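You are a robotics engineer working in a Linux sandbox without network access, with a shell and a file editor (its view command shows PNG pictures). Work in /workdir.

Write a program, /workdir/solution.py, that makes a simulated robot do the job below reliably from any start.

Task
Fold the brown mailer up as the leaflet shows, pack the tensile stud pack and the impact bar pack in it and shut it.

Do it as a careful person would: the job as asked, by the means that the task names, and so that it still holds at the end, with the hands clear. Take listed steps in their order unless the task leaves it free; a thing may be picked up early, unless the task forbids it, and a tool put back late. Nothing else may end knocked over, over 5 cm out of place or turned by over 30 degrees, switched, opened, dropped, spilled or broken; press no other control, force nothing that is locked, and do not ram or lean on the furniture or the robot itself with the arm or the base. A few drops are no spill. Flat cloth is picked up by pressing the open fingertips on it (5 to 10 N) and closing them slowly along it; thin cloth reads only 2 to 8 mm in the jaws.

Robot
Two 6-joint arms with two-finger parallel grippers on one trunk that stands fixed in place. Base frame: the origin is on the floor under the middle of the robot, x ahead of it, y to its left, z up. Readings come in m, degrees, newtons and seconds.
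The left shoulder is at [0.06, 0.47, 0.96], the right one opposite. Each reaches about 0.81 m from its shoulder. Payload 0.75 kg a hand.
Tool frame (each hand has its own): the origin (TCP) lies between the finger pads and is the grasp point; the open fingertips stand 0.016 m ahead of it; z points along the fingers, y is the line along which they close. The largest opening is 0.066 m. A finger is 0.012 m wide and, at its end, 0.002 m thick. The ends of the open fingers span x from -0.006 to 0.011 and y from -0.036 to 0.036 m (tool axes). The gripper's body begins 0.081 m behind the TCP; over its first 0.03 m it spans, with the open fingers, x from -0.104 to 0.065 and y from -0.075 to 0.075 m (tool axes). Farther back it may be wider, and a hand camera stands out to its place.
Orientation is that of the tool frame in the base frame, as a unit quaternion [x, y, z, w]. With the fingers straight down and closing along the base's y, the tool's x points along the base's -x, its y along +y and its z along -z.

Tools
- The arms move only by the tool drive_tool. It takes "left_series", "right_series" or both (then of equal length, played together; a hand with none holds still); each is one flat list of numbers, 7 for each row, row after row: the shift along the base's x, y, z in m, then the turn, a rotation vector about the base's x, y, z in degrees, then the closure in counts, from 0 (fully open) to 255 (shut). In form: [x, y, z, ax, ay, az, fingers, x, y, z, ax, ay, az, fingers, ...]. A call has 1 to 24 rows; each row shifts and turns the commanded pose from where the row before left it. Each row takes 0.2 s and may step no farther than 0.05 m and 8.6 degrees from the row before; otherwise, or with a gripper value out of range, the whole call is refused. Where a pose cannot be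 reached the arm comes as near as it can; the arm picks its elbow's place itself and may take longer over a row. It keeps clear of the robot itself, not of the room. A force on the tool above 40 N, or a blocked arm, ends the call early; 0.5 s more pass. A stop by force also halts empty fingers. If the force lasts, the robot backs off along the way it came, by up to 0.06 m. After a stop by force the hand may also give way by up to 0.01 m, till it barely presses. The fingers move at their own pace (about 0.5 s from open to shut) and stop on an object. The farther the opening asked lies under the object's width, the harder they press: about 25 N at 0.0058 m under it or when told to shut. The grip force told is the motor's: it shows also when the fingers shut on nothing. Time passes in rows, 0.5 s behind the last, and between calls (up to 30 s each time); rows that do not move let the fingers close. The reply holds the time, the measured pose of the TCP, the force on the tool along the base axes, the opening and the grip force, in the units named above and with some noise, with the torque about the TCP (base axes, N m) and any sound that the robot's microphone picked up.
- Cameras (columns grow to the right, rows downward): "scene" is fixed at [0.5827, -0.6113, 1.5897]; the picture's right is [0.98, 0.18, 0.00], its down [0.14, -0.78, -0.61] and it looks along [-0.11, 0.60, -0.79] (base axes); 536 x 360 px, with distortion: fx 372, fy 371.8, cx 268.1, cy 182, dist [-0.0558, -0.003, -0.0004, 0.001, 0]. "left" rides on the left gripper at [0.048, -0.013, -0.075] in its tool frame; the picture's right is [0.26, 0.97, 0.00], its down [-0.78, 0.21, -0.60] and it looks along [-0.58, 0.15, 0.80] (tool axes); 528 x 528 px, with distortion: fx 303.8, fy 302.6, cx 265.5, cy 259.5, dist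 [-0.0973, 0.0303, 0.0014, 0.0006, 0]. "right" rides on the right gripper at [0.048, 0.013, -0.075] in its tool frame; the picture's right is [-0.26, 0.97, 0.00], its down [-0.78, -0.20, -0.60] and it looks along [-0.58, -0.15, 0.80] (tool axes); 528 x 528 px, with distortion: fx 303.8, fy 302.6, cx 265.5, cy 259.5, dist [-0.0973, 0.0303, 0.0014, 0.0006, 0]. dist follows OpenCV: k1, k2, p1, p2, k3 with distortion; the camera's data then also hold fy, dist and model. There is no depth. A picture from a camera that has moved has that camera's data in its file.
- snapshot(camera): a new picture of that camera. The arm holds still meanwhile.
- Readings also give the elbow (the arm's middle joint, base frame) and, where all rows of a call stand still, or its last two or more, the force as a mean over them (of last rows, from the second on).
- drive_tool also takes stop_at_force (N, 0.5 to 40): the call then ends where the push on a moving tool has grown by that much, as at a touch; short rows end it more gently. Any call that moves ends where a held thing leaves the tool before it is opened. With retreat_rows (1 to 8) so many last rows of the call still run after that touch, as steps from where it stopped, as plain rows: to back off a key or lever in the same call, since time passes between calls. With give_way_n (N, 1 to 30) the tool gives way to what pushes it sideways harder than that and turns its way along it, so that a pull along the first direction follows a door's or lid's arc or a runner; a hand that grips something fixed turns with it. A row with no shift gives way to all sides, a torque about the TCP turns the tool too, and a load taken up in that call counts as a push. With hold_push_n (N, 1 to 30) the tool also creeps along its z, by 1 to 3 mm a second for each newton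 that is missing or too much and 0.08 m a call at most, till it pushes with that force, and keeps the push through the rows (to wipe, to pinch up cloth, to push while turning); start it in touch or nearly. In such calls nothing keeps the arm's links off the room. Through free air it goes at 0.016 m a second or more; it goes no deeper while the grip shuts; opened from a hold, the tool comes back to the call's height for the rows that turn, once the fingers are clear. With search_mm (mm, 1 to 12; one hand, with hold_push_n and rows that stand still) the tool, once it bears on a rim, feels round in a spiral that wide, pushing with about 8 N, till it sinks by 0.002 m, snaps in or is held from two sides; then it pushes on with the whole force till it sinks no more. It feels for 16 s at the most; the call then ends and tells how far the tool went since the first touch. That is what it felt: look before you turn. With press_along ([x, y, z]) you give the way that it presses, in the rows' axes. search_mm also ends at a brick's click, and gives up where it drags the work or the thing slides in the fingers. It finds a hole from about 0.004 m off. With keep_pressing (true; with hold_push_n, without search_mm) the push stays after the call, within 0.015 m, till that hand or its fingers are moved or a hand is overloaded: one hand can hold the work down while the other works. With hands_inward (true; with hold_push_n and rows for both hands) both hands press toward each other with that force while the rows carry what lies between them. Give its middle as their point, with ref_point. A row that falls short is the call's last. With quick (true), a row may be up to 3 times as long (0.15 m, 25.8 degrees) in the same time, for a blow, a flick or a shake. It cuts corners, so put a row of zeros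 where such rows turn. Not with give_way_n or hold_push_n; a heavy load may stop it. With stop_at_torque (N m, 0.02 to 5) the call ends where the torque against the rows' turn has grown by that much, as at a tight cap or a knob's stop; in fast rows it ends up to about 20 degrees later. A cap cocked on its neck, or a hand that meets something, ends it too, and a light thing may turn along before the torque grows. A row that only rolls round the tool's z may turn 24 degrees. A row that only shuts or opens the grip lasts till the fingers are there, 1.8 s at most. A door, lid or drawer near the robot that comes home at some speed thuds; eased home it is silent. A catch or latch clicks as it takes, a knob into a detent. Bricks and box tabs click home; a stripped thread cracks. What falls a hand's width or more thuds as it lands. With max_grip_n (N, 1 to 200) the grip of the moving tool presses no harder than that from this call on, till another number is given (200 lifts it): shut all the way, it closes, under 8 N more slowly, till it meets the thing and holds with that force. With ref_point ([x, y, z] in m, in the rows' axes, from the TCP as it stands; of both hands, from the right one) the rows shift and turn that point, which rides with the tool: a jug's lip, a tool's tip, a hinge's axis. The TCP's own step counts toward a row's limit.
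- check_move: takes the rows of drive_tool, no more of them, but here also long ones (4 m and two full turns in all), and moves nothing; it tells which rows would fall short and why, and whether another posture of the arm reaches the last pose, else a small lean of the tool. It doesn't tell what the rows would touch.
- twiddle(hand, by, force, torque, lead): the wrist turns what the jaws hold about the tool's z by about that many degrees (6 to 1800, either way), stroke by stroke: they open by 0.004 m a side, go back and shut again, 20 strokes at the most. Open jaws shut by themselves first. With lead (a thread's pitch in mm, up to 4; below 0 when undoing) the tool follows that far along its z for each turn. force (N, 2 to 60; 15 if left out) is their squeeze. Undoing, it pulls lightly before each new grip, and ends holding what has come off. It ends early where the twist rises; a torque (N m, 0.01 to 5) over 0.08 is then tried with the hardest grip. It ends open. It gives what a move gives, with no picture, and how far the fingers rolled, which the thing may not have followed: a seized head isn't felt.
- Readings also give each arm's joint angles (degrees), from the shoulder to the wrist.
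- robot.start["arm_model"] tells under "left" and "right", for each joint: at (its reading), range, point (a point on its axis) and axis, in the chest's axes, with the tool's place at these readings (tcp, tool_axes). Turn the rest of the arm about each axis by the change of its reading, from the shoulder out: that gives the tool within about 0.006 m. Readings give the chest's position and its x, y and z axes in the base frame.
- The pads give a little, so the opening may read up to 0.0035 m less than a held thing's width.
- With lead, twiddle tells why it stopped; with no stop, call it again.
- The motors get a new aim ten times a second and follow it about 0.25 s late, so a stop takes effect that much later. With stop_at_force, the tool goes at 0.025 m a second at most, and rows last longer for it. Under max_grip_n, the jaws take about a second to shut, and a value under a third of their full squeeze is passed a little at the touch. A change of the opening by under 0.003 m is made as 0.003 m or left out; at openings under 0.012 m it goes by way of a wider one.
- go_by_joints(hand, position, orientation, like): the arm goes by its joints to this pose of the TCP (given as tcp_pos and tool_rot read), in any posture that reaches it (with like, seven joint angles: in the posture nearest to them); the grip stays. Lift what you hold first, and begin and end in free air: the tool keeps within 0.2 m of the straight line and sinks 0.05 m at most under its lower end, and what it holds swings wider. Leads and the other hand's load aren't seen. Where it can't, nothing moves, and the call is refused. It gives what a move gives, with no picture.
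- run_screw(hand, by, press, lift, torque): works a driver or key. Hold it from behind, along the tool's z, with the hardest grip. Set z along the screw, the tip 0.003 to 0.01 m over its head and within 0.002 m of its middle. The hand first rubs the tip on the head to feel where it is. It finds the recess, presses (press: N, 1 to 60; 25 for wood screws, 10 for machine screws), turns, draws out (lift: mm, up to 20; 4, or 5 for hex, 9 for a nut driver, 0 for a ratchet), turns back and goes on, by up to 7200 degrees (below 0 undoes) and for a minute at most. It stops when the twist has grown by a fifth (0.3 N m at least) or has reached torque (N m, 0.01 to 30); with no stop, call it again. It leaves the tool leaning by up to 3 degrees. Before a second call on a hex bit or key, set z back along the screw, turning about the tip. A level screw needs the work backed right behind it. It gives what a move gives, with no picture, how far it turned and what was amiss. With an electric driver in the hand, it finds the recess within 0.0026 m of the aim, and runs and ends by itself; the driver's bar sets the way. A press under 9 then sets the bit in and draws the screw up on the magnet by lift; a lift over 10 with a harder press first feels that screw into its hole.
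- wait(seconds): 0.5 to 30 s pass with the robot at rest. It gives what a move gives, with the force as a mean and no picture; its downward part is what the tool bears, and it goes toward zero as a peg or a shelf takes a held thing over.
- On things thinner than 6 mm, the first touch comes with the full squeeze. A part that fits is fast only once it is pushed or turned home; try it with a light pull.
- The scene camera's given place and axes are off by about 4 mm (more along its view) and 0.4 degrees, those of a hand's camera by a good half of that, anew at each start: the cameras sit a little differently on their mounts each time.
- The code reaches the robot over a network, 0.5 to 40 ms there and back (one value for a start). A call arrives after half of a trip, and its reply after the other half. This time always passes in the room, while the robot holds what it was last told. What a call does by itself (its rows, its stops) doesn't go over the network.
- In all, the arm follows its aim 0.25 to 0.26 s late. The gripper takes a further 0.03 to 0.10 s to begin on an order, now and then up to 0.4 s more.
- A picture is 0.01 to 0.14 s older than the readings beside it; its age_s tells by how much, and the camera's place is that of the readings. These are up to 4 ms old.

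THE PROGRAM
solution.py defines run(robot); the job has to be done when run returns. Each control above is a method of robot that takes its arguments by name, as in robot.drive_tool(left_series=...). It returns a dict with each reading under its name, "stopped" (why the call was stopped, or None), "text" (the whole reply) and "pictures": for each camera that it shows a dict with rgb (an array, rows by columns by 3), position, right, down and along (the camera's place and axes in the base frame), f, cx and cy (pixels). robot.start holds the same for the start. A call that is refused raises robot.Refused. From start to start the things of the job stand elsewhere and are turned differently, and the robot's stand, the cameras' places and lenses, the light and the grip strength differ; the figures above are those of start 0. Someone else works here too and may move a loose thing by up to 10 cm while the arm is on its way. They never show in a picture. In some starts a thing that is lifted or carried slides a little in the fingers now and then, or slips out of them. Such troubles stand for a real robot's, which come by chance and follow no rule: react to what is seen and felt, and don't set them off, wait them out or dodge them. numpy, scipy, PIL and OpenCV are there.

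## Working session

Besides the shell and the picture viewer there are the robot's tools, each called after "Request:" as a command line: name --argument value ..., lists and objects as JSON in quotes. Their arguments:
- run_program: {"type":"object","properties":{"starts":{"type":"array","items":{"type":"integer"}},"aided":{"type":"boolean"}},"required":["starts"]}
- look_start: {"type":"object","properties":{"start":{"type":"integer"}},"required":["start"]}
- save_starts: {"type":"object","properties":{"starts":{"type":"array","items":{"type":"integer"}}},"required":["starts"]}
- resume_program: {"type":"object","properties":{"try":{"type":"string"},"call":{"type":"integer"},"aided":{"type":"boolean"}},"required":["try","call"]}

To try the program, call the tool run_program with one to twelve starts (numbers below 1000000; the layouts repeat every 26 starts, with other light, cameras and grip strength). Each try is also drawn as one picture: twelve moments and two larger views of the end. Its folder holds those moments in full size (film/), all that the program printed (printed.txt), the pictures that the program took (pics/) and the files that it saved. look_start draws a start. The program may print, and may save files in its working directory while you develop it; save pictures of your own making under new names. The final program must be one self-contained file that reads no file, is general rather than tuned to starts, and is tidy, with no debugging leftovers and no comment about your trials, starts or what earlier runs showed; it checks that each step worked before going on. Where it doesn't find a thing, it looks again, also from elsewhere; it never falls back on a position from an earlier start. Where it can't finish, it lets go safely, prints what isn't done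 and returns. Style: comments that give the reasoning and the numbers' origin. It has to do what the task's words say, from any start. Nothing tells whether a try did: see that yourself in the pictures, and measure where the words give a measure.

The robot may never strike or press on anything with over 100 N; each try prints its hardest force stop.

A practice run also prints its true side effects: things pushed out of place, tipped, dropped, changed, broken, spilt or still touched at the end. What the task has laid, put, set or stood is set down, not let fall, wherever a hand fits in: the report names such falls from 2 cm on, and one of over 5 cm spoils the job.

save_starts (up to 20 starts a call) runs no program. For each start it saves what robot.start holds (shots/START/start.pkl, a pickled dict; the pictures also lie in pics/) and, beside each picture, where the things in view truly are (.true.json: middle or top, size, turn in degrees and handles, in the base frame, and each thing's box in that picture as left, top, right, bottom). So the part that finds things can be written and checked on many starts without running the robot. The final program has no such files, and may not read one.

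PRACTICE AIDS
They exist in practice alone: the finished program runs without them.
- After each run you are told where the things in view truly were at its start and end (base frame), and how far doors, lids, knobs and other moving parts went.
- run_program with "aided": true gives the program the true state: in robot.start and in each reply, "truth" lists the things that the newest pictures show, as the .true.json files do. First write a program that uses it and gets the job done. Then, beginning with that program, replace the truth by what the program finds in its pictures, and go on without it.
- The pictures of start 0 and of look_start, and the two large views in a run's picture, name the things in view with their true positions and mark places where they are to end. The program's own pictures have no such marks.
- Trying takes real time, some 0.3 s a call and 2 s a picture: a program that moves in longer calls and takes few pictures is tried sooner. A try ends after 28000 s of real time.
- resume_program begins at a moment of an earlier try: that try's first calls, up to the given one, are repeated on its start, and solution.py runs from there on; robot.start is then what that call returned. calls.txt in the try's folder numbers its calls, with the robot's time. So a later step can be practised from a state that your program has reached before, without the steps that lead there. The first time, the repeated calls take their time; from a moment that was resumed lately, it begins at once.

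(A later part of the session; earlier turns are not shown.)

```bash
cd /workdir; cat dev/geo.py dev/bot.py
```

```text
import numpy as np, cv2, pickle, json, copy, time
from scipy.spatial.transform import Rotation as Rot
from scipy import ndimage
from scipy.optimize import least_squares
np.set_printoptions(precision=2, suppress=True, linewidth=200)
EX,EY,EZ=np.eye(3)
def unit(v):
    v=np.asarray(v,float); return v/np.linalg.norm(v)
def rv(R): return np.degrees(Rot.from_matrix(R).as_rotvec())
def rot(v): return Rot.from_rotvec(np.radians(v)).as_matrix()
def pose(R=np.eye(3),p=(0,0,0)):
    T=np.eye(4); T[:3,:3]=R; T[:3,3]=p; return T
def inv(T): return pose(T[:3,:3].T,-T[:3,:3].T@T[:3,3])
def ap(T,P): return np.asarray(P,float)@T[:3,:3].T+T[:3,3]
def about(p,v):
    R=rot(v); p=np.asarray(p,float); return pose(R,p-R@p)
def frame(z,y):
    z=unit(z); y=np.asarray(y,float); y=unit(y-z*(y@z)); return np.column_stack([np.cross(y,z),y,z])
DOWN=frame([0,0,-1],[0,1,0])

THICK=2.8
def mirror(half): return half+[(-x,y) for x,y in half[::-1]]
def build_panels():
    P={}
    def add(n,parent,hp,d,poly): P[n]=dict(parent=parent,at=np.array([*hp,0.]),axis=np.cross([*d,0.],EZ),out=np.array([*d,0.]),poly=np.array(poly,float))
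    add('base',None,(0,0),(1,0),mirror([(98.3,-61.5),(98.3,61.5)]))
    add('front','base',(0,-61.5),(0,-1),mirror([(95.3,-61.5),(95.3,-120.4),(10.5,-120.4),(9.1,-115.2),(5.3,-111.3)])+[(0,-110)][:0])
    add('back','base',(0,61.5),(0,1),mirror([(95.3,61.5),(95.3,120.6)]))
    add('lid','back',(0,120.6),(0,1),mirror([(87.3,120.6),(87.3,240.1)]))
    add('tuck','lid',(0,240.1),(0,1),mirror([(82.5,240.1),(82.5,270.6),(80.8,279),(76.1,286.2),(68.9,290.9),(60.5,292.6)]))
    for s,k in((-1,'L'),(1,'R')):
        f=lambda poly,t=1:[(s*x,t*y) for x,y in poly]
        ear=[(94.9,64.3),(149,64.3),(152.5,68),(152.5,102.5),(128,116.5),(94.9,118.7)]
        add('fear'+k,'front',(s*94.9,-90),(s,0),f(ear,-1))
        add('bear'+k,'back',(s*94.9,90),(s,0),f(ear))
        add('outer'+k,'base',(s*98.3,0),(s,0),f([(98.3,-63),(157.4,-63),(157.4,63),(98.3,63)]))
        add('top'+k,'outer'+k,(s*157.4,0),(s,0),f([(157.4,-59.7),(164.1,-59.7),(164.1,59.7),(157.4,59.7)]))
        add('inner'+k,'top'+k,(s*164.1,0),(s,0),f([(164.1,-59.7),(221.7,-56.5),(221.7,56.5),(164.1,59.7)]))
        add('wing'+k,'lid',(s*87,180),(s,0),f([(87,123),(100,125),(110,131.5),(120,142.5),(130,157.5),(137.2,173),(137.2,215.8),(87,233.7)]))
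    return P
PANELS=build_panels(); NAMES=list(PANELS); HINGES=NAMES[1:]
SLOTS=[np.array([(s*89.6,t*19.6),(s*93.7,t*19.6),(s*93.7,t*44.8),(s*89.6,t*44.8)]) for s in(-1,1) for t in(-1,1)]
def panel_poses(B,ang):
    T={'base':B}
    for n in HINGES:
        p=PANELS[n]; T[n]=T[p['parent']]@about(p['at'],p['axis']*ang.get(n,0.))
    return T
class Cam:
    def __init__(s,pic):
        s.rgb=pic['rgb']; s.size=s.rgb.shape[1::-1]; s.free=None; s.arms=(); R=np.column_stack([pic['right'],pic['down'],pic['along']]); U,_,V=np.linalg.svd(R)
        s.T0=pose(U@V,np.array(pic['position'])*1000); s.T=s.T0.copy()
        s.K=np.array([[pic['f'],0,pic['cx']],[0,pic.get('fy',pic['f']),pic['cy']],[0,0,1.]]); s.dist=np.array(pic.get('dist',np.zeros(5)),float)
    def px(s,P):
        Q=ap(inv(s.T),P); z=np.maximum(Q[...,2],1e-3); x=Q[...,0]/z; y=Q[...,1]/z; r=x*x+y*y; k1,k2,p1,p2,k3=s.dist
        r=np.minimum(r,2.5); g=1+k1*r+k2*r*r+k3*r**3
        return np.stack([s.K[0,0]*(x*g+2*p1*x*y+p2*(r+2*x*x))+s.K[0,2],s.K[1,1]*(y*g+p1*(r+2*y*y)+2*p2*x*y)+s.K[1,2]],-1)
def samp(im,uv): return cv2.remap(im,uv[...,0].astype(np.float32),uv[...,1].astype(np.float32),cv2.INTER_LINEAR,borderMode=cv2.BORDER_REPLICATE)
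class Chain:
    def __init__(s,m,chest=(0,0,960.)):
        j=[0,1,3,4,5,6]; s.at=np.array(m['at'])[j]; s.lim=np.array(m['range'])[j]
        s.pt=np.array(m['point'])[j]*1000+chest; s.ax=np.array([unit(m['axis'][k]) for k in j])
        U,_,V=np.linalg.svd(np.array(m['tool_axes']).T); s.T0=pose(U@V,np.array(m['tcp'])*1000+chest)
    def moved(s,X):
        c=copy.copy(s); c.pt=ap(X,s.pt); c.ax=s.ax@X[:3,:3].T; c.T0=X@s.T0; return c
    def fk(s,q,full=False):
        T=np.eye(4); pts=[]; axs=[]
        for p,a,d in zip(s.pt,s.ax,q-s.at):
            pts.append(ap(T,p)); axs.append(T[:3,:3]@a); T=T@about(p,a*d)
        return (T@s.T0,np.array(pts),np.array(axs)) if full else T@s.T0
    def jac(s,q):
        T,p,a=s.fk(q,True); return T,np.vstack([np.cross(a,T[:3,3]-p).T*np.pi/180,a.T])
    def ik(s,T,q):
        q=np.array(q,float)
        for _ in range(60):
            A,J=s.jac(q); e=np.r_[(T-A)[:3,3],rv(T[:3,:3]@A[:3,:3].T)]
            if abs(e).max()<1e-3: break
            d=np.linalg.solve(J.T@J+1e-4*np.eye(6),J.T@e); q+=d/max(1,abs(d).max()/15)
        return q,abs(e).max()
    def grav(s,q):
        T,p,a=s.fk(q,True); u=unit(p[2]-p[1])
        L=[(p[1]+226*u-24*np.cross(a[1],u),.8,1),(p[2]+(p[4]-p[2])*.49,1.11,2),(ap(T,[0,0,-106]),1.12,5)]
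        return sum(np.einsum('ij,ij->i',np.cross(c-p,-EZ*9.81e-3*m),a)*(np.arange(6)<=last) for c,m,last in L)
HANDS=('left','right'); JI=[0,1,3,4,5,6]
SHORT={'front wall':'front','back wall':'back','lid':'lid','tuck flap':'tuck'}
for s_,k_ in(('left','L'),('right','R')):
    SHORT.update({s_+' front ear':'fear'+k_,s_+' back ear':'bear'+k_,s_+' outer wall':'outer'+k_,s_+' wall top':'top'+k_,s_+' inner wall':'inner'+k_,s_+' lid wing':'wing'+k_})
TIP=np.array([4.5,0,16.]); DELTA=np.array([.2,.85,.55,.25,.15,.4])
KP=np.array([1.45,4.6,4.3,.5,1.25,.2])
SH={'left':np.array([60,470,960.]),'right':np.array([60,-470,960.])}
LOGF=open('log.txt','w')
def log(*a): print(*a,file=LOGF,flush=True)
def interp(A,B,u): return pose(rot(rv(B[:3,:3]@A[:3,:3].T)*u)@A[:3,:3],A[:3,3]+u*(B-A)[:3,3])
def at(p,z,y,tip=TIP):
    R=frame(z,y); return pose(R,np.asarray(p,float)-R@tip)
def dirn(az,el):
    a,e=np.radians([az,el]); return np.array([np.cos(a)*np.cos(e),np.sin(a)*np.cos(e),-np.sin(e)])
def cnt(w): return float(np.clip(255*(1-w/66),0,255))
def hor(az): return dirn(az,0)
SAG=np.array([0,.118,.132,.36,.36,0]); F0=np.array([.305,.219,.391,.111,.096,.324]); F1=np.array([0,.4,.11,.3,.26,0])
class Stop(Exception): pass
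class Saver(pickle.Pickler):
    def persistent_id(s,o): return o.__name__ if isinstance(o,type) and o.__name__ in('Arm','Chain','Cam','Pack','Mailer','Shape','Label') else None
    def reducer_override(s,o): return (object.__new__,(type(o),),{k:v for k,v in vars(o).items() if k not in('soft','M')}) if type(o).__name__ in('Arm','Chain','Cam','Pack','Mailer','Shape','Label') else NotImplemented
class Loader(pickle.Unpickler):
    def persistent_load(s,n): return globals()[n]
def dump(o,f):
    with open(f,'wb') as F: Saver(F).dump(o)
def load(f): return Loader(open(f,'rb')).load()
class Arm:
    pt=TIP
    def __init__(s,h,st):
        s.h=h; s.ch=s.told=Chain(st['arm_model'][h]); s.off=np.zeros(6); s.s=np.zeros(6); s.read(st)
        s.cmd=s.Tr.copy(); s.qd=s.q.copy(); s.qc=s.q.copy(); s.g=0; s.lens=Cam(st['pictures'][h]); s.lens.rgb=None; s.HE=inv(s.Tr)@s.lens.T0
        s.x=np.c_[np.zeros(6),np.ones(6)]; s.P=np.tile(np.diag([.2**2,.15**2]),(6,1,1)); s.f=np.zeros(3); s.qh=s.q.copy(); s.run=np.zeros(6); s.way=0.; s.fr=F0
    def read(s,r):
        h=s.h; s.Tr=pose(Rot.from_quat(r[h+'_tool_rot']).as_matrix(),np.array(r[h+'_tcp_pos'])*1000)
        q=np.array(r[h+'_joint angles'])[JI]; A,J=s.told.jac(q); W=np.array([10,10,10,15,15,15.])
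        e=np.r_[(s.Tr-A)[:3,3],rv(s.Tr[:3,:3]@A[:3,:3].T)]*W; J=J*W[:,None]
        s.q=q+np.linalg.solve(J.T@J+900*np.eye(6),J.T@e); s.F=np.array(r[h+'_contact_force']); s.w=r[h+'_grip_width']*1000
    @property
    def T(s): return s.ch.fk(s.q+s.off)
    @property
    def width(s): return 66*(1-s.g/255)
    @property
    def goal(s): return s.ch.fk(s.qd+s.off)
    @property
    def force(s):
        T,p,a=s.ch.fk(s.q+s.off,True); J=np.cross(a,ap(T,s.pt)-p)/1000; W=1/(KP*np.array([.15,.5,.4,.3,.25,.3]))
        return s.f+np.linalg.lstsq(J*W[:,None],KP*(s.qd-s.q)*W,rcond=None)[0]
    def row(s,T):
        q,e=s.ch.ik(T,s.qd+s.off); q=q-s.off
        if e>.5 or (q<s.ch.lim[:,0]+1).any() or (q>s.ch.lim[:,1]-1).any(): raise RuntimeError(f'{s.h} unreachable {T[:3,3]} {q} {e}')
        return s.rowq(q)
    def rowq(s,q):
        d=q-s.qh; mv=abs(d)>[.03,.03,.04,.1,.1,.2]; sg=np.where(mv,np.sign(d),s.s)
        s.run=np.where(sg==s.s,s.run,0)+abs(d)*mv; s.s=sg; s.qh=np.where(mv,q,s.qh); s.way+=abs(q-s.qd)[:5].max(); s.qd=q; return s.send()
    def send(s):
        T,p,a=s.ch.fk(s.qd+s.off,True); push=np.einsum('ij,j->i',np.cross(a,ap(T,s.pt)-p),s.f)/1000/KP
        sag=-SAG*s.ch.grav(s.qd+s.off); s.fr=s.s*(F0+F1*abs(sag+push*SAG*KP))
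        s.qc=s.qd+sag+s.x[:,0]+s.fr*s.x[:,1]+push; C=s.told.fk(s.qc); r=[*((C-s.cmd)[:3,3]/1000),*rv(C[:3,:3]@s.cmd[:3,:3].T),s.g]; s.cmd=C; return r
    def learn(s):
        A,G=s.T,s.goal; e=np.linalg.norm(ap(A,TIP)-ap(G,TIP)); er=np.linalg.norm(rv(A[:3,:3]@G[:3,:3].T))
        if e>4 or er>1.8: log('resync',s.h,round(e,1),round(er,1)); s.cmd=s.told.fk(s.qc+s.q-s.qd); s.qh=s.q.copy(); s.run*=0; return
        s.P[:,0,0]+=min(s.way,60)*.0005+.0002; s.way=0.
        for j in np.where(s.run>.3)[0]:
            H=np.array([1,s.fr[j]]); K=s.P[j]@H/(H@s.P[j]@H+[.09,.1,.15,.2,.17,.22][j]**2); s.x[j]+=K*np.clip(s.qd[j]-s.q[j],-.8,.8); s.P[j]-=np.outer(K,H@s.P[j])
        s.qh=s.q.copy(); s.run*=0
class Bot:
    holder=None; things={}; clicks=0
    def __init__(s,robot):
        s.r=robot; s.truth={}; s.true={}; s.ang=dict.fromkeys(HINGES,0.); s.n=0; s.scene=np.eye(4); s.latched=set(); s.packs=[]; s.packed=[]
        s.A={h:Arm(h,robot.start) for h in HANDS}; s.L,s.R=s.A['left'],s.A['right']; s.take(robot.start,0)
    def take(s,r,n=1):
        s.n+=n
        if 'left_tcp_pos' in r:
            for a in s.A.values(): a.read(r)
        s.fresh=[]
        for t in r.get('truth',[]):
            s.truth[t['name']]=t; k=SHORT.get(t['name'][13:])
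            if k: s.true[k]=t['now']; s.fresh.append(k)
        odd=[l for l in r['text'].split('\n') if not any(k in l for k in('stops so far','time:','_tcp_pos','_tool_rot','_contact_force','_mean force','_ft_torque','_grip_','_joint angles','_elbow','joints allow','chest ','taken'))]
        s.clicks+=sum(l.count('click') for l in r['text'].split('\n') if l.startswith('heard')); s.time=r.get('time',0)
        if odd and n: log('  ODD',s.n,odd)
        return r
    def mark(s,name):
        dump({k:v for k,v in vars(s).items() if k!='r'},f'state_{s.n}.pkl'); log('MARK',name,'call',s.n,'t',round(s.time))
    @staticmethod
    def restore(robot,run,call):
        b=Bot.__new__(Bot); vars(b).update(load(f'/workdir/runs/{run}/state_{call}.pkl')); b.r=robot; b.take(robot.start,0); return b
    def B(s):
        m=s.truth['brown mailer']; return pose(rot([0,0,m['yaw']]),(m['centre'][0]*1000,m['centre'][1]*1000,741.4))
    def eye(s,h,T,w=66):
        """the hand's camera with the tool at T"""
        a=s.A[h]; o=s.A[OTHER[h]]; cam=copy.copy(a.lens); cam.T=T@a.HE; cam.free=finger_mask(cam,a.HE,w); cam.arms=swept(o,[(o.T,o.w)]); return cam
    def snap(s,c):
        pic=s.take(s.r.snapshot(camera=c))['pictures'][c]
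        if c in s.A: a=s.A[c]; cam=s.eye(c,a.T,a.w); cam.q=a.q.copy(); cam.rgb=pic['rgb']
        else: cam=Cam(pic); cam.T=s.scene@cam.T; cam.arms=np.vstack([swept(a,[(a.T,a.w)]) for a in s.A.values()])
        cam.name=c; return cam
    def drive(s,rows,**kw):
        A=np.array(list(rows.values()),float); k=np.maximum(np.linalg.norm(A[...,:3],axis=2)/.049,np.linalg.norm(A[...,3:6],axis=2)/8.5).max(0).astype(int)+1
        A[...,:6]/=k[:,None]; rows=dict(zip(rows,np.repeat(A,k,1))); n=k.sum()
        for i in range(0,n,24):
            r=s.take(s.r.drive_tool(**{h+'_series':[float(x) for row in rr[i:i+24] for x in row] for h,rr in rows.items()},**kw))
            if 'out of reach' in r['text']: raise Stop()
            if r['stopped']:
                log('STOP',s.n,r['stopped'])
                if 'held thing' in r['stopped']:
                    for h in rows: a=s.A[h]; a.qd=a.q.copy(); a.qh=a.q.copy(); a.run*=0; a.send()
                    return r
                for a in s.A.values(): a.cmd=a.Tr.copy(); a.qd=a.q.copy(); a.qh=a.q.copy(); a.f=np.zeros(3); a.run*=0
                raise Stop()
        return r
    def go(s,left=None,right=None,v=150.,w=30.,hold=0,g={},free=True,**kw):
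        P={h:[t if isinstance(t,tuple) else (t,None,None) for t in (T if isinstance(T,list) else [T])] for h,T in(('left',left),('right',right)) if T is not None}
        m=max(len(p) for p in P.values()); P={h:p+[p[-1]]*(m-len(p)) for h,p in P.items()}; rows={h:[] for h in P}
        for h in P: s.A[h].g=g.get(h,s.A[h].g)
        for k in range(m):
            S={h:s.A[h].goal for h in P}
            n=max(1,*[int(np.ceil(max(np.linalg.norm(ap(P[h][k][0],TIP)-ap(S[h],TIP))/v,np.linalg.norm(rv(P[h][k][0][:3,:3]@S[h][:3,:3].T))/w)*5-1e-6)) for h in P])
            for h in P:
                a=s.A[h]; T,f,wd=P[h][k]; f0,g0=a.f,a.g; E=pose(p=a.pt)
                for u in (np.arange(n)+1)/n:
                    if f is not None: a.f=f0+u*(s.B0[:3,:3]@np.array(f,float)-f0)
                    if wd is not None: a.g=g0+u*(cnt(wd)-g0)
                    rows[h].append(a.row(interp(S[h]@E,T@E,u)@inv(E)))
                    if s.holder and s.holder[0] not in P:
                        o=s.A[s.holder[0]]; o.f=-EZ*s.holder[1]-.7*a.f*[1,1,0]; rows.setdefault(o.h,[]).append(o.send())
        for h in rows: rows[h]+=[[0]*6+[s.A[h].g]]*hold
        r=s.drive(rows,**kw)
        if free:
            for h in P: s.A[h].learn()
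        return r
    def settle(s,*hands,tol=1.2,n=3):
        for _ in range(n):
            H=[h for h in hands if np.linalg.norm(ap(s.A[h].T,TIP)-ap(s.A[h].goal,TIP))>tol]
            if not H: break
            s.drive({h:[s.A[h].rowq(s.A[h].qd)] for h in H})
            for h in H: a=s.A[h]; a.run+=.3*(a.run>0); a.learn()
    def sync(s,h):
        a=s.A[h]; T=pose(p=[0,0,10])@a.Tr; s.take(s.r.go_by_joints(hand=h,position=[float(x) for x in T[:3,3]/1000],orientation=[float(x) for x in Rot.from_matrix(T[:3,:3]).as_quat()]))
        a.cmd=T; a.qd=a.q.copy(); a.qh=a.q.copy()
    def grip(s,h,g,n=3,**kw):
        s.A[h].g=g; return s.drive({h:[[0]*6+[g]]*n},**kw)
    def tip(s,h,tip=None): return ap(inv(s.B0)@s.A[h].T,s.A[h].pt if tip is None else tip)
    def say(s,tag,*names,hands=HANDS):
        m=s.truth.get('brown mailer',dict(centre=s.B0[:3,3]/1000,yaw=0,tilt=0)); d=ap(inv(s.B0),np.array(m['centre'])*1000)
        log(s.n,tag,*[f'{h[0]} tip {s.tip(h).round(1)} err {(s.tip(h)-ap(inv(s.B0)@s.A[h].goal,s.A[h].pt)).round(1)} P {(s.B0[:3,:3].T@s.A[h].force).round(1)}' for h in hands],'raw',*[round(np.linalg.norm(a.F)) for a in s.A.values()],'box',d.round(0),m['yaw'],m['tilt'],*[f"{n}={s.true.get(n)}{'' if n in s.fresh else '?'}" for n in names])
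PARK={'left':pose(DOWN,[330,300,1020]),'right':pose(DOWN,[330,-300,1020])}
```

```bash
cd /workdir; cat dev/plan2.py dev/stage.py
```

```text
def spin(axis,deg):
    K=np.cross(np.eye(3),axis); t=np.radians(deg)[...,None,None]; return np.eye(3)+np.sin(t)*K+(1-np.cos(t))*(K@K)
def arc(c,r,th,out,up=EZ,off=0.):
    t=np.radians(th); e=np.cos(t)*out+np.sin(t)*up; n=np.sin(t)*out-np.cos(t)*up; return np.asarray(c,float)+r*e+off*n
def place(x,y,yaw): return pose(rot([0,0,yaw]),[x,y,741.4])
class Reach:
    def __init__(s,ch):
        T,p,a=ch.fk(np.zeros(6),True); s.ch=ch; s.S=p[1]; s.a=a; s.R0=T[:3,:3]; s.w=ap(inv(T),p[4]); s.er=np.cross(a[1],EZ)
        s.L=np.linalg.norm([p[2]-p[1],p[4]-p[2]],axis=1); s.p0=[np.arctan2(-d[2],d@s.er) for d in(p[2]-p[1],p[4]-p[2])]
        s.E=np.column_stack([a[3],a[4],np.cross(a[3],a[4])])
    def __call__(s,T):
        W=T[:,:3,:3]@s.w+T[:,:3,3]; d=W-s.S; x,y=d@s.er,d@s.a[1]; az=np.degrees(np.arctan2(y,x)); r=np.hypot(x,y); D=np.hypot(r,d[:,2]); l1,l2=s.L
        pit=np.arctan2(-d[:,2],r); p1=pit-np.arccos(np.clip((D*D+l1*l1-l2*l2)/(2*D*l1),-1,1)); p2=pit+np.arccos(np.clip((D*D+l2*l2-l1*l1)/(2*D*l2),-1,1))
        q2=np.degrees(p1-s.p0[0]); q23=np.degrees(p2-s.p0[1]); A=spin(EZ,az); M=s.E.T@np.swapaxes(A@spin(s.a[1],q23),1,2)@T[:,:3,:3]@s.R0.T@s.E
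        q=np.column_stack([az*s.a[0][2],q2,q23-q2,*np.degrees([np.arctan2(M[:,1,0],-M[:,2,0]),np.arccos(np.clip(M[:,0,0],-1,1)),np.arctan2(M[:,0,1],M[:,0,2])])])
        elbow=s.S+l1*(np.cos(p1)[:,None]*(A@s.er)-np.sin(p1)[:,None]*EZ)
        return q,W,elbow,l1+l2-D
FINGER=np.array([(4.5,1.5,12,4),(4.5,4,-2,9),(2,9,-22,15),(-12,13,-46,15),(12,13,-46,15),(0,13,-66,20)],float)
BODY=np.array([(0,y,-88,24) for y in(-56,-20,20,56)]+[(48,0,-77,22),(-45,0,-108,30),(-78,0,-108,30),(0,0,-120,34),(0,0,-160,36),(0,0,-200,36)],float)
FOREARM=np.array([.17,.34,.5,.67,.84,1]); RAD=np.r_[FINGER[:,3],FINGER[:,3],BODY[:,3],[32]*6]; NF=2*len(FINGER)
BOXES=np.array([(0,0,-87.5,25,75,12.5),(45,0,-77,20,28,15),(-64.5,0,-110,39.5,28,29.5),(0,0,-165,32,36,65)],np.float32)
CORNERS=np.array([(x,y,16.) for x in(0,9.5) for y in(-2,2)])
def balls(a,T,w):
    q,W,E,slack=Reach(a.ch)(T); F=FINGER[:,:3]+[0,w/2,0]; C=np.vstack([F,F*[1,-1,1],BODY[:,:3]])
    return np.concatenate([C@np.swapaxes(T[:,:3,:3],1,2)+T[:,None,:3,3],W[:,None]+(E-W)[:,None]*FOREARM[:,None]],1),q,slack
def gap_box(P,T,half,rad=RAD):
    d=abs((P-T[:3,3])@T[:3,:3])-half; return np.linalg.norm(np.maximum(d,0),axis=-1)+np.minimum(d.max(-1),0)-rad
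def hand_gaps(T,w,P):
    """least distances of the points P from the fingers and from the gripper's body, for each pose"""
    if not len(P): return np.full((2,len(T)),99.)
    P=P[np.linalg.norm(P-T[:,:3,3].mean(0),axis=1)<290]
    if not len(P): return np.full((2,len(T)),99.)
    R=T[:,:3,:3].astype(np.float32); P=(P-T[0,:3,3]).astype(np.float32); o=np.einsum('ni,nij->jn',T[:,:3,3]-T[0,:3,3],T[:,:3,:3]).astype(np.float32)
    x,y,z=[R[:,:,k]@P.T-o[k][:,None] for k in range(3)]; y=abs(y); t=y-np.float32(w/2); a=16-z; f=np.maximum(-t,-a)
    for g in((t-2-.39*a)/1.073,(x-10-.27*a)/1.036,(-x-.5-.42*a)/1.085,np.maximum(t,abs(x))-27,a-97): np.maximum(f,g,out=f)
    body=np.min([np.maximum(np.maximum(abs(x-c[0])-c[3],y-c[4]),abs(z-c[2])-c[5]).min(1) for c in BOXES],0)
    return np.array([f.min(1),body])
def panel_points(poly,step=7.,grid=16.):
    P=[a+(b-a)*u for a,b in zip(poly,np.roll(poly,-1,0)) for u in np.arange(0,1,1/np.ceil(np.linalg.norm(b-a)/step))]; lo,hi=poly.min(0),poly.max(0)
    P+=[(x,y) for x in np.arange(lo[0]+grid/2,hi[0],grid) for y in np.arange(lo[1]+grid/2,hi[1],grid) if cv2.pointPolygonTest(poly.astype(np.float32),(x,y),True)>4]
    return np.c_[P,np.zeros(len(P))]
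CLOUD={n:panel_points(p['poly']) for n,p in PANELS.items()}
def card(B,ang,names=HINGES):
    T=panel_poses(np.eye(4),ang); P=np.vstack([np.zeros((0,3))]+[ap(T[n],CLOUD[n]) for n in names]); return ap(B,P[P[:,2]>4])
PLATE=(pose(p=[30,0,810]),np.array([150,600,20.]))
EASY=dict(reach=30,limit=12,wrist=20,plate=25,table=15,things=25,hands=35,body=25,finger=9,touch=12)
def penalty(m): return sum(10*(np.maximum(1-v/EASY[k],0))**2+100*(v<0) for k,v in m.items())
def margins(b,h,T,w,cloud,touch=(),avoid=None,keep=None,things=None):
    a=b.A[h]; P,q,slack=balls(a,T,w); lim=a.ch.lim; qq=q-a.off
    m=dict(reach=slack-12,limit=np.minimum(qq-lim[:,0],lim[:,1]-qq).min(1)-3,wrist=q[:,4]-10,plate=gap_box(P,*PLATE).min(1)-3,table=(P[:,NF:,2]-RAD[NF:]).min(1)-b.B0[2,3])
    things=list(b.things.values()) if things is None else things
    if things: m['things']=np.min([gap_box(P,*t).min(1) for t in things],0)
    k=np.arange(len(T))
    def prune(n):
        nonlocal k,m,P
        if keep is not None and len(k)>n: i=np.argsort(penalty(m)+keep[k])[:n]; k=k[i]; P=P[i]; m={n_:v[i] for n_,v in m.items()}
    prune(1500)
    if avoid is None: o=b.A[OTHER[h]]; avoid=swept(o,[(o.goal,o.width)])
    if len(avoid):
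        Q=P.reshape(-1,3); d=np.sqrt(np.maximum((Q*Q).sum(1)[:,None]+(avoid[:,:3]**2).sum(1)-2*Q@avoid[:,:3].T,0))-avoid[:,3]; m['hands']=(d.min(1).reshape(len(P),-1)-RAD).min(1)
    prune(900); f,body=hand_gaps(T[k],w,cloud)-1.4; ft,bt=hand_gaps(T[k],w,touch)-1.4
    m.update(finger=f,body=np.minimum(body,bt)-2,touch=ft+12)
    return m,q[k],k
OTHER=dict(left='right',right='left')
def swept(a,poses):
    S=np.vstack([np.c_[balls(a,T[None],w)[0][0],RAD] for T,w in poses]); return S[np.unique(np.round(S/[14,14,14,6]),axis=0,return_index=True)[1]]
def all_orientations(top=72,step=9,roll=15):
    R=[]
    for l in range(0,top+1,step):
        n=max(1,round(360*np.sin(np.radians(l))/step))
        for az in np.arange(n)*360/n: R.append(rot(hor(az+90)*l)@spin(EZ,np.arange(0,360,roll))@DOWN)
    return np.concatenate(R)
ANY=all_orientations()
def tilted(out,lean,side,flip): return rot(np.cross(EZ,out)*lean)@rot(out*side)@frame(-EZ,out*flip)
class At:
    """one waypoint with its choice of tool orientations, in the box frame"""
    def __init__(s,p,R=ANY,w=0.,pt=TIP,n=None,cost=0.,ang={},touch=(),skip=(),back=0.,f=(0,0,0),things=None,B=None):
        s.R=R=np.asarray(R); s.w=w; s.ang=ang; s.touch=touch; s.skip=skip; s.f=np.asarray(f,float); s.things=things; s.cost=cost+np.zeros(len(R)); s.pt=np.broadcast_to(np.asarray(pt,float),(len(R),3))
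        s.p=np.asarray(p,float)-back*R[:,:,2]
        if n is not None: s.p=s.p-np.outer((np.einsum('nij,kj,i->nk',R,CORNERS-TIP,n)).max(1),n)
        s.T=np.tile(np.eye(4),(len(R),1,1)); s.T[:,:3,:3]=R; s.T[:,:3,3]=s.p-np.einsum('nij,nj->ni',R,s.pt); s.B=B
class Way:
    """the chosen pose of a waypoint"""
    @property
    def T(s): return (s.b.B0 if s.B is None else s.B)@s.local
    def __init__(s,b,at,i): s.b=b; s.B=at.B; s.local=at.T[i]; s.R=at.R[i]; s.p=at.p[i]; s.pt=at.pt[i]; s.w=at.w; s.f=at.f; s.ang=at.ang; s.i=i
def plan(b,h,S,tag='',avoid=None,extra=(),turn=30.,stiff=1.,strict=True,same=False):
    """the chain of orientations through the waypoints S that keeps best clear and turns least"""
    def scene(s):
        B=b.B0 if s.B is None else s.B; ang={**b.ang,**s.ang}; names=[n for n in HINGES if n not in s.touch and n not in s.skip]
        M=b.B0 if B is I4 else B; return B,np.vstack([card(M,ang,names),*extra]),card(M,ang,s.touch)
    C=[scene(s) for s in S]; L=[]; picks=[]
    if same:
        bound=sum(penalty(margins(b,h,B@s.T,s.w,(),(),(),None,s.things)[0])+s.cost for s,(B,_,_) in zip(S,C)); order=np.argsort(bound); total=np.inf
        for k in np.array_split(order,len(order)//400+1):
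            if bound[k[0]]>=min(total,150) and picks: break
            M=[margins(b,h,B@s.T[k],s.w,cloud,touch,avoid,None,s.things) for s,(B,cloud,touch) in zip(S,C)]; c=sum(penalty(m)+s.cost[k] for s,(m,_,_) in zip(S,M))+sum(200*(abs(u[1]-v[1]).max(1)>60) for u,v in zip(M,M[1:])); i=c.argmin()
            if c[i]<total: total=c[i]; picks=[(k[i],q[i],{n:v[i] for n,v in m.items()}) for m,q,_ in M]
    else:
        for s,(B,cloud,touch) in zip(S,C):
            m,q,k=margins(b,h,B@s.T,s.w,cloud,touch,avoid,s.cost,s.things); c=penalty(m)+s.cost[k]; R=s.R[k].reshape(-1,9); prev=None
            if L:
                c0,q0,R0=L[-1][:3]; d=np.degrees(np.arccos(np.clip((R@R0.T-1)/2,-1,1))); dq=np.max([abs(q[:,j,None]-q0[:,j]) for j in(3,5)],0)
                t=c0+200*(dq>60)+stiff*(d/12)**2+(dq/40)**2+200*(d>turn); prev=t.argmin(1); c=c+t.min(1)
            L.append((c,q,R,prev,k,m))
        i=L[-1][0].argmin(); total=L[-1][0][i]
        for c,q,R,prev,k,m in L[::-1]:
            picks.insert(0,(k[i],q[i],{n:v[i] for n,v in m.items()})); i=i if prev is None else prev[i]
    out=[]; low={}
    for s,(B,_,_),(i,q,m) in zip(S,C,picks):
        out.append(Way(b,s,i)); out[-1].q=q; out[-1].low={n:round(v) for n,v in m.items() if v<EASY[n]*.6}
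        for n,v in m.items(): low[n]=min(low.get(n,99),v)
    b.last=total; b.low={k:round(v) for k,v in low.items() if v<EASY[k]*.6}
    if tag: log('plan',tag,h,round(total),b.low)
    if strict and total>=100+10*len(S): raise Stop()
    return out
def travel(b,h,T,w=None,v=55.,extra=()):
    a=b.A[h]; rc=Reach(a.ch); q0=a.qd+a.off; q1=a.ch.ik(T,rc(T[None])[0][0])[0]; cloud=np.vstack([card(b.B0,b.ang),*extra]); w0=a.width; w=w0 if w is None else w; best=None
    def lifted(T,z,pull):
        p=T[:3,3]; return rc(pose(T[:3,:3],p+[0,0,z]+pull*unit((SH[h]-p)*[1,1,0]))[None])[0][0]
    for cost,z,pull in((0,0,0),(1,60,0),(2,60,80),(2.5,130,40),(3,130,140),(4,200,120),(4.5,60,200),(5,260,200)):
        K=[q0,q1] if z==0 else [q0,lifted(a.goal,z,pull),lifted(T,z,pull),q1]; Q=[]
        for qa,qb in zip(K,K[1:]):
            n=int(np.ceil((abs(qb-qa)*[1.9,1.9,1.5,1.2,1.2,1]).max()/(v/5)*1.3+1e-6)); Q+=list(qa+(qb-qa)*((np.arange(n)+1)/n)[:,None])
        m,*_=margins(b,h,np.array([a.ch.fk(q) for q in Q]),max(w,w0),cloud); m['body']=np.minimum(m['body'],m.pop('finger')); m['floor']=0*m['body']; del m['floor']; c=penalty(m).max()+cost
        if not best or c<best[0]: best=(c,Q,m)
        if best[0]<=cost+.5: break
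    if best[0]>8: log('travel',h,{k:round(x.min()) for k,x in best[2].items() if x.min()<EASY[k]*.6})
    a.g=cnt(w); rows=[]
    for q in best[1]:
        q=q-a.off; A,C=a.ch.fk(a.qd),a.ch.fk(q); n=int(max(np.linalg.norm((A-C)[:3,3])/40,np.linalg.norm(rv(A[:3,:3].T@C[:3,:3]))/7))+1; qa=a.qd
        rows+=[a.rowq(qa+(q-qa)*(k+1)/n) for k in range(n)]
    b.drive({h:rows}); a.learn()
def over(v,lo,hi): return np.maximum(np.maximum(lo-v,v-hi),0)
STAGE=dict(via=lambda x,y,a:(over(x,260,395)/10)**2+(over(y,10,200)/10)**2,
    back=lambda x,y,a:(over(x,240,385)/10)**2+(over(y,10,235)/10)**2+(over(a,-66,-8)/3)**2,
    front=lambda x,y,a:(over(x-2.5*np.maximum(-62-a,0),325,410)/5)**2+(over(y,20,130)/10)**2+(over(a,-87,-50)/2)**2+(over(x,0,400)/10)**2,
    sides=lambda x,y,a:(over(x,345,385)/10)**2+(over(y,25,120)/10)**2+(over(a,-94,-85)/2)**2,
    close=lambda x,y,a:(over(x,365,385)/12)**2+(over(y,35,62)/10)**2+(over(a,-88,-80)/3)**2)
def footprint(ang):
    T=panel_poses(I4,ang); P=np.vstack([ap(T[n],panel_points(PANELS[n]['poly'],18.,999.)) for n in NAMES]); return P[P[:,2]<25]*[1,1,0]
def laid(X,P):
    c,s=np.cos(np.radians(X[:,2:])),np.sin(np.radians(X[:,2:])); return np.stack([X[:,:1]+c*P[:,0]-s*P[:,1],X[:,1:2]+s*P[:,0]+c*P[:,1],0*c*P[:,0]+750],-1)
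def board_gap(b,X,P): return gap_box(laid(X,P),*b.things['board'],0).min(1)
def pose_cost(b,X,stage):
    """how badly the mailer lies at X (rows of x, y, yaw) for a stage"""
    on_mat=lambda *P:ap(inv(b.mat),laid(X,V(*P)))[...,:2]; c=STAGE[stage](*X.T)
    c=c+(over(on_mat((98,-61),(-98,-61))[...,1].min(1),-265,999)/15)**2+(over(on_mat((60,0),(-60,0))[...,1].min(1),-215,999)/10)**2+(over(abs(on_mat((0,0))[:,0]).max(1),0,160)/25)**2
    rim=lambda *P:(abs(abs(on_mat(*P)).max(2)-193)<11).sum(1)*1.5
    if stage=='back': c=c+(over(on_mat((-112,225))[:,0,1],-999,118)/5)**2
    else: c=c+(over(on_mat((-137,140),(137,140))[...,1].max(1),-999,170)/10)**2
    if stage=='front': c=c+rim((50,-120))+(over(board_gap(b,X,V((50,-135))),25,999)/8)**2
    if stage=='sides': c=c+rim((222,0),(-222,0))+(over(board_gap(b,X,V((235,0))),30,999)/10)**2
    return c
LOW,STEP,SIZE=V(235,5,-98),V(10,10,4),(18,24,23)
def choose_pose(b,stages):
    """where the mailer should lie for the first of these stages (and the later ones, if that costs little), and the way there"""
    X0=V(*b.B0[:2,3],yaw_of(b.B0)); P=footprint(b.ang); X=LOW+STEP*np.indices(SIZE).reshape(3,-1).T; gap0=board_gap(b,X0[None],P)[0]
    gap=np.concatenate([board_gap(b,x,P) for x in np.array_split(X,20)]); least=min(gap0-1.5,10)
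    cost=lambda X:pose_cost(b,X,stages[0])+sum(np.minimum(pose_cost(b,X,s),2)*.6 for s in stages[1:])
    far=lambda A,B:np.linalg.norm((A-B)*[1,1,2.5],axis=-1); c=cost(X)+(over(gap,20,999)/8)**2+100*(gap<5)+(4 if stages[0]=='back' else 2)+far(X,X0)/150; stay=cost(X0[None])[0]+(over(gap0,12,999)/8)**2*(stages[0]!='back')
    def clear(A,B):
        Q=A+(B-A)*np.linspace(.1,1,10)[:,None,None]; return ndimage.map_coordinates(gap.reshape(SIZE),np.moveaxis((Q-LOW)/STEP,-1,0),order=1,mode='nearest').min(0)>=least
    M=X[clear(X0,X)&(pose_cost(b,X,'via')<2)]
    for i in np.argsort(c)[:300]:
        if c[i]>=stay: break
        if clear(X0,X[i][None])[0]: return [place(*X[i])]
        via=M[clear(M,X[i])]
        if len(via): return [place(*via[(far(via,X0)+far(via,X[i])).argmin()]),place(*X[i])]
    return []
```

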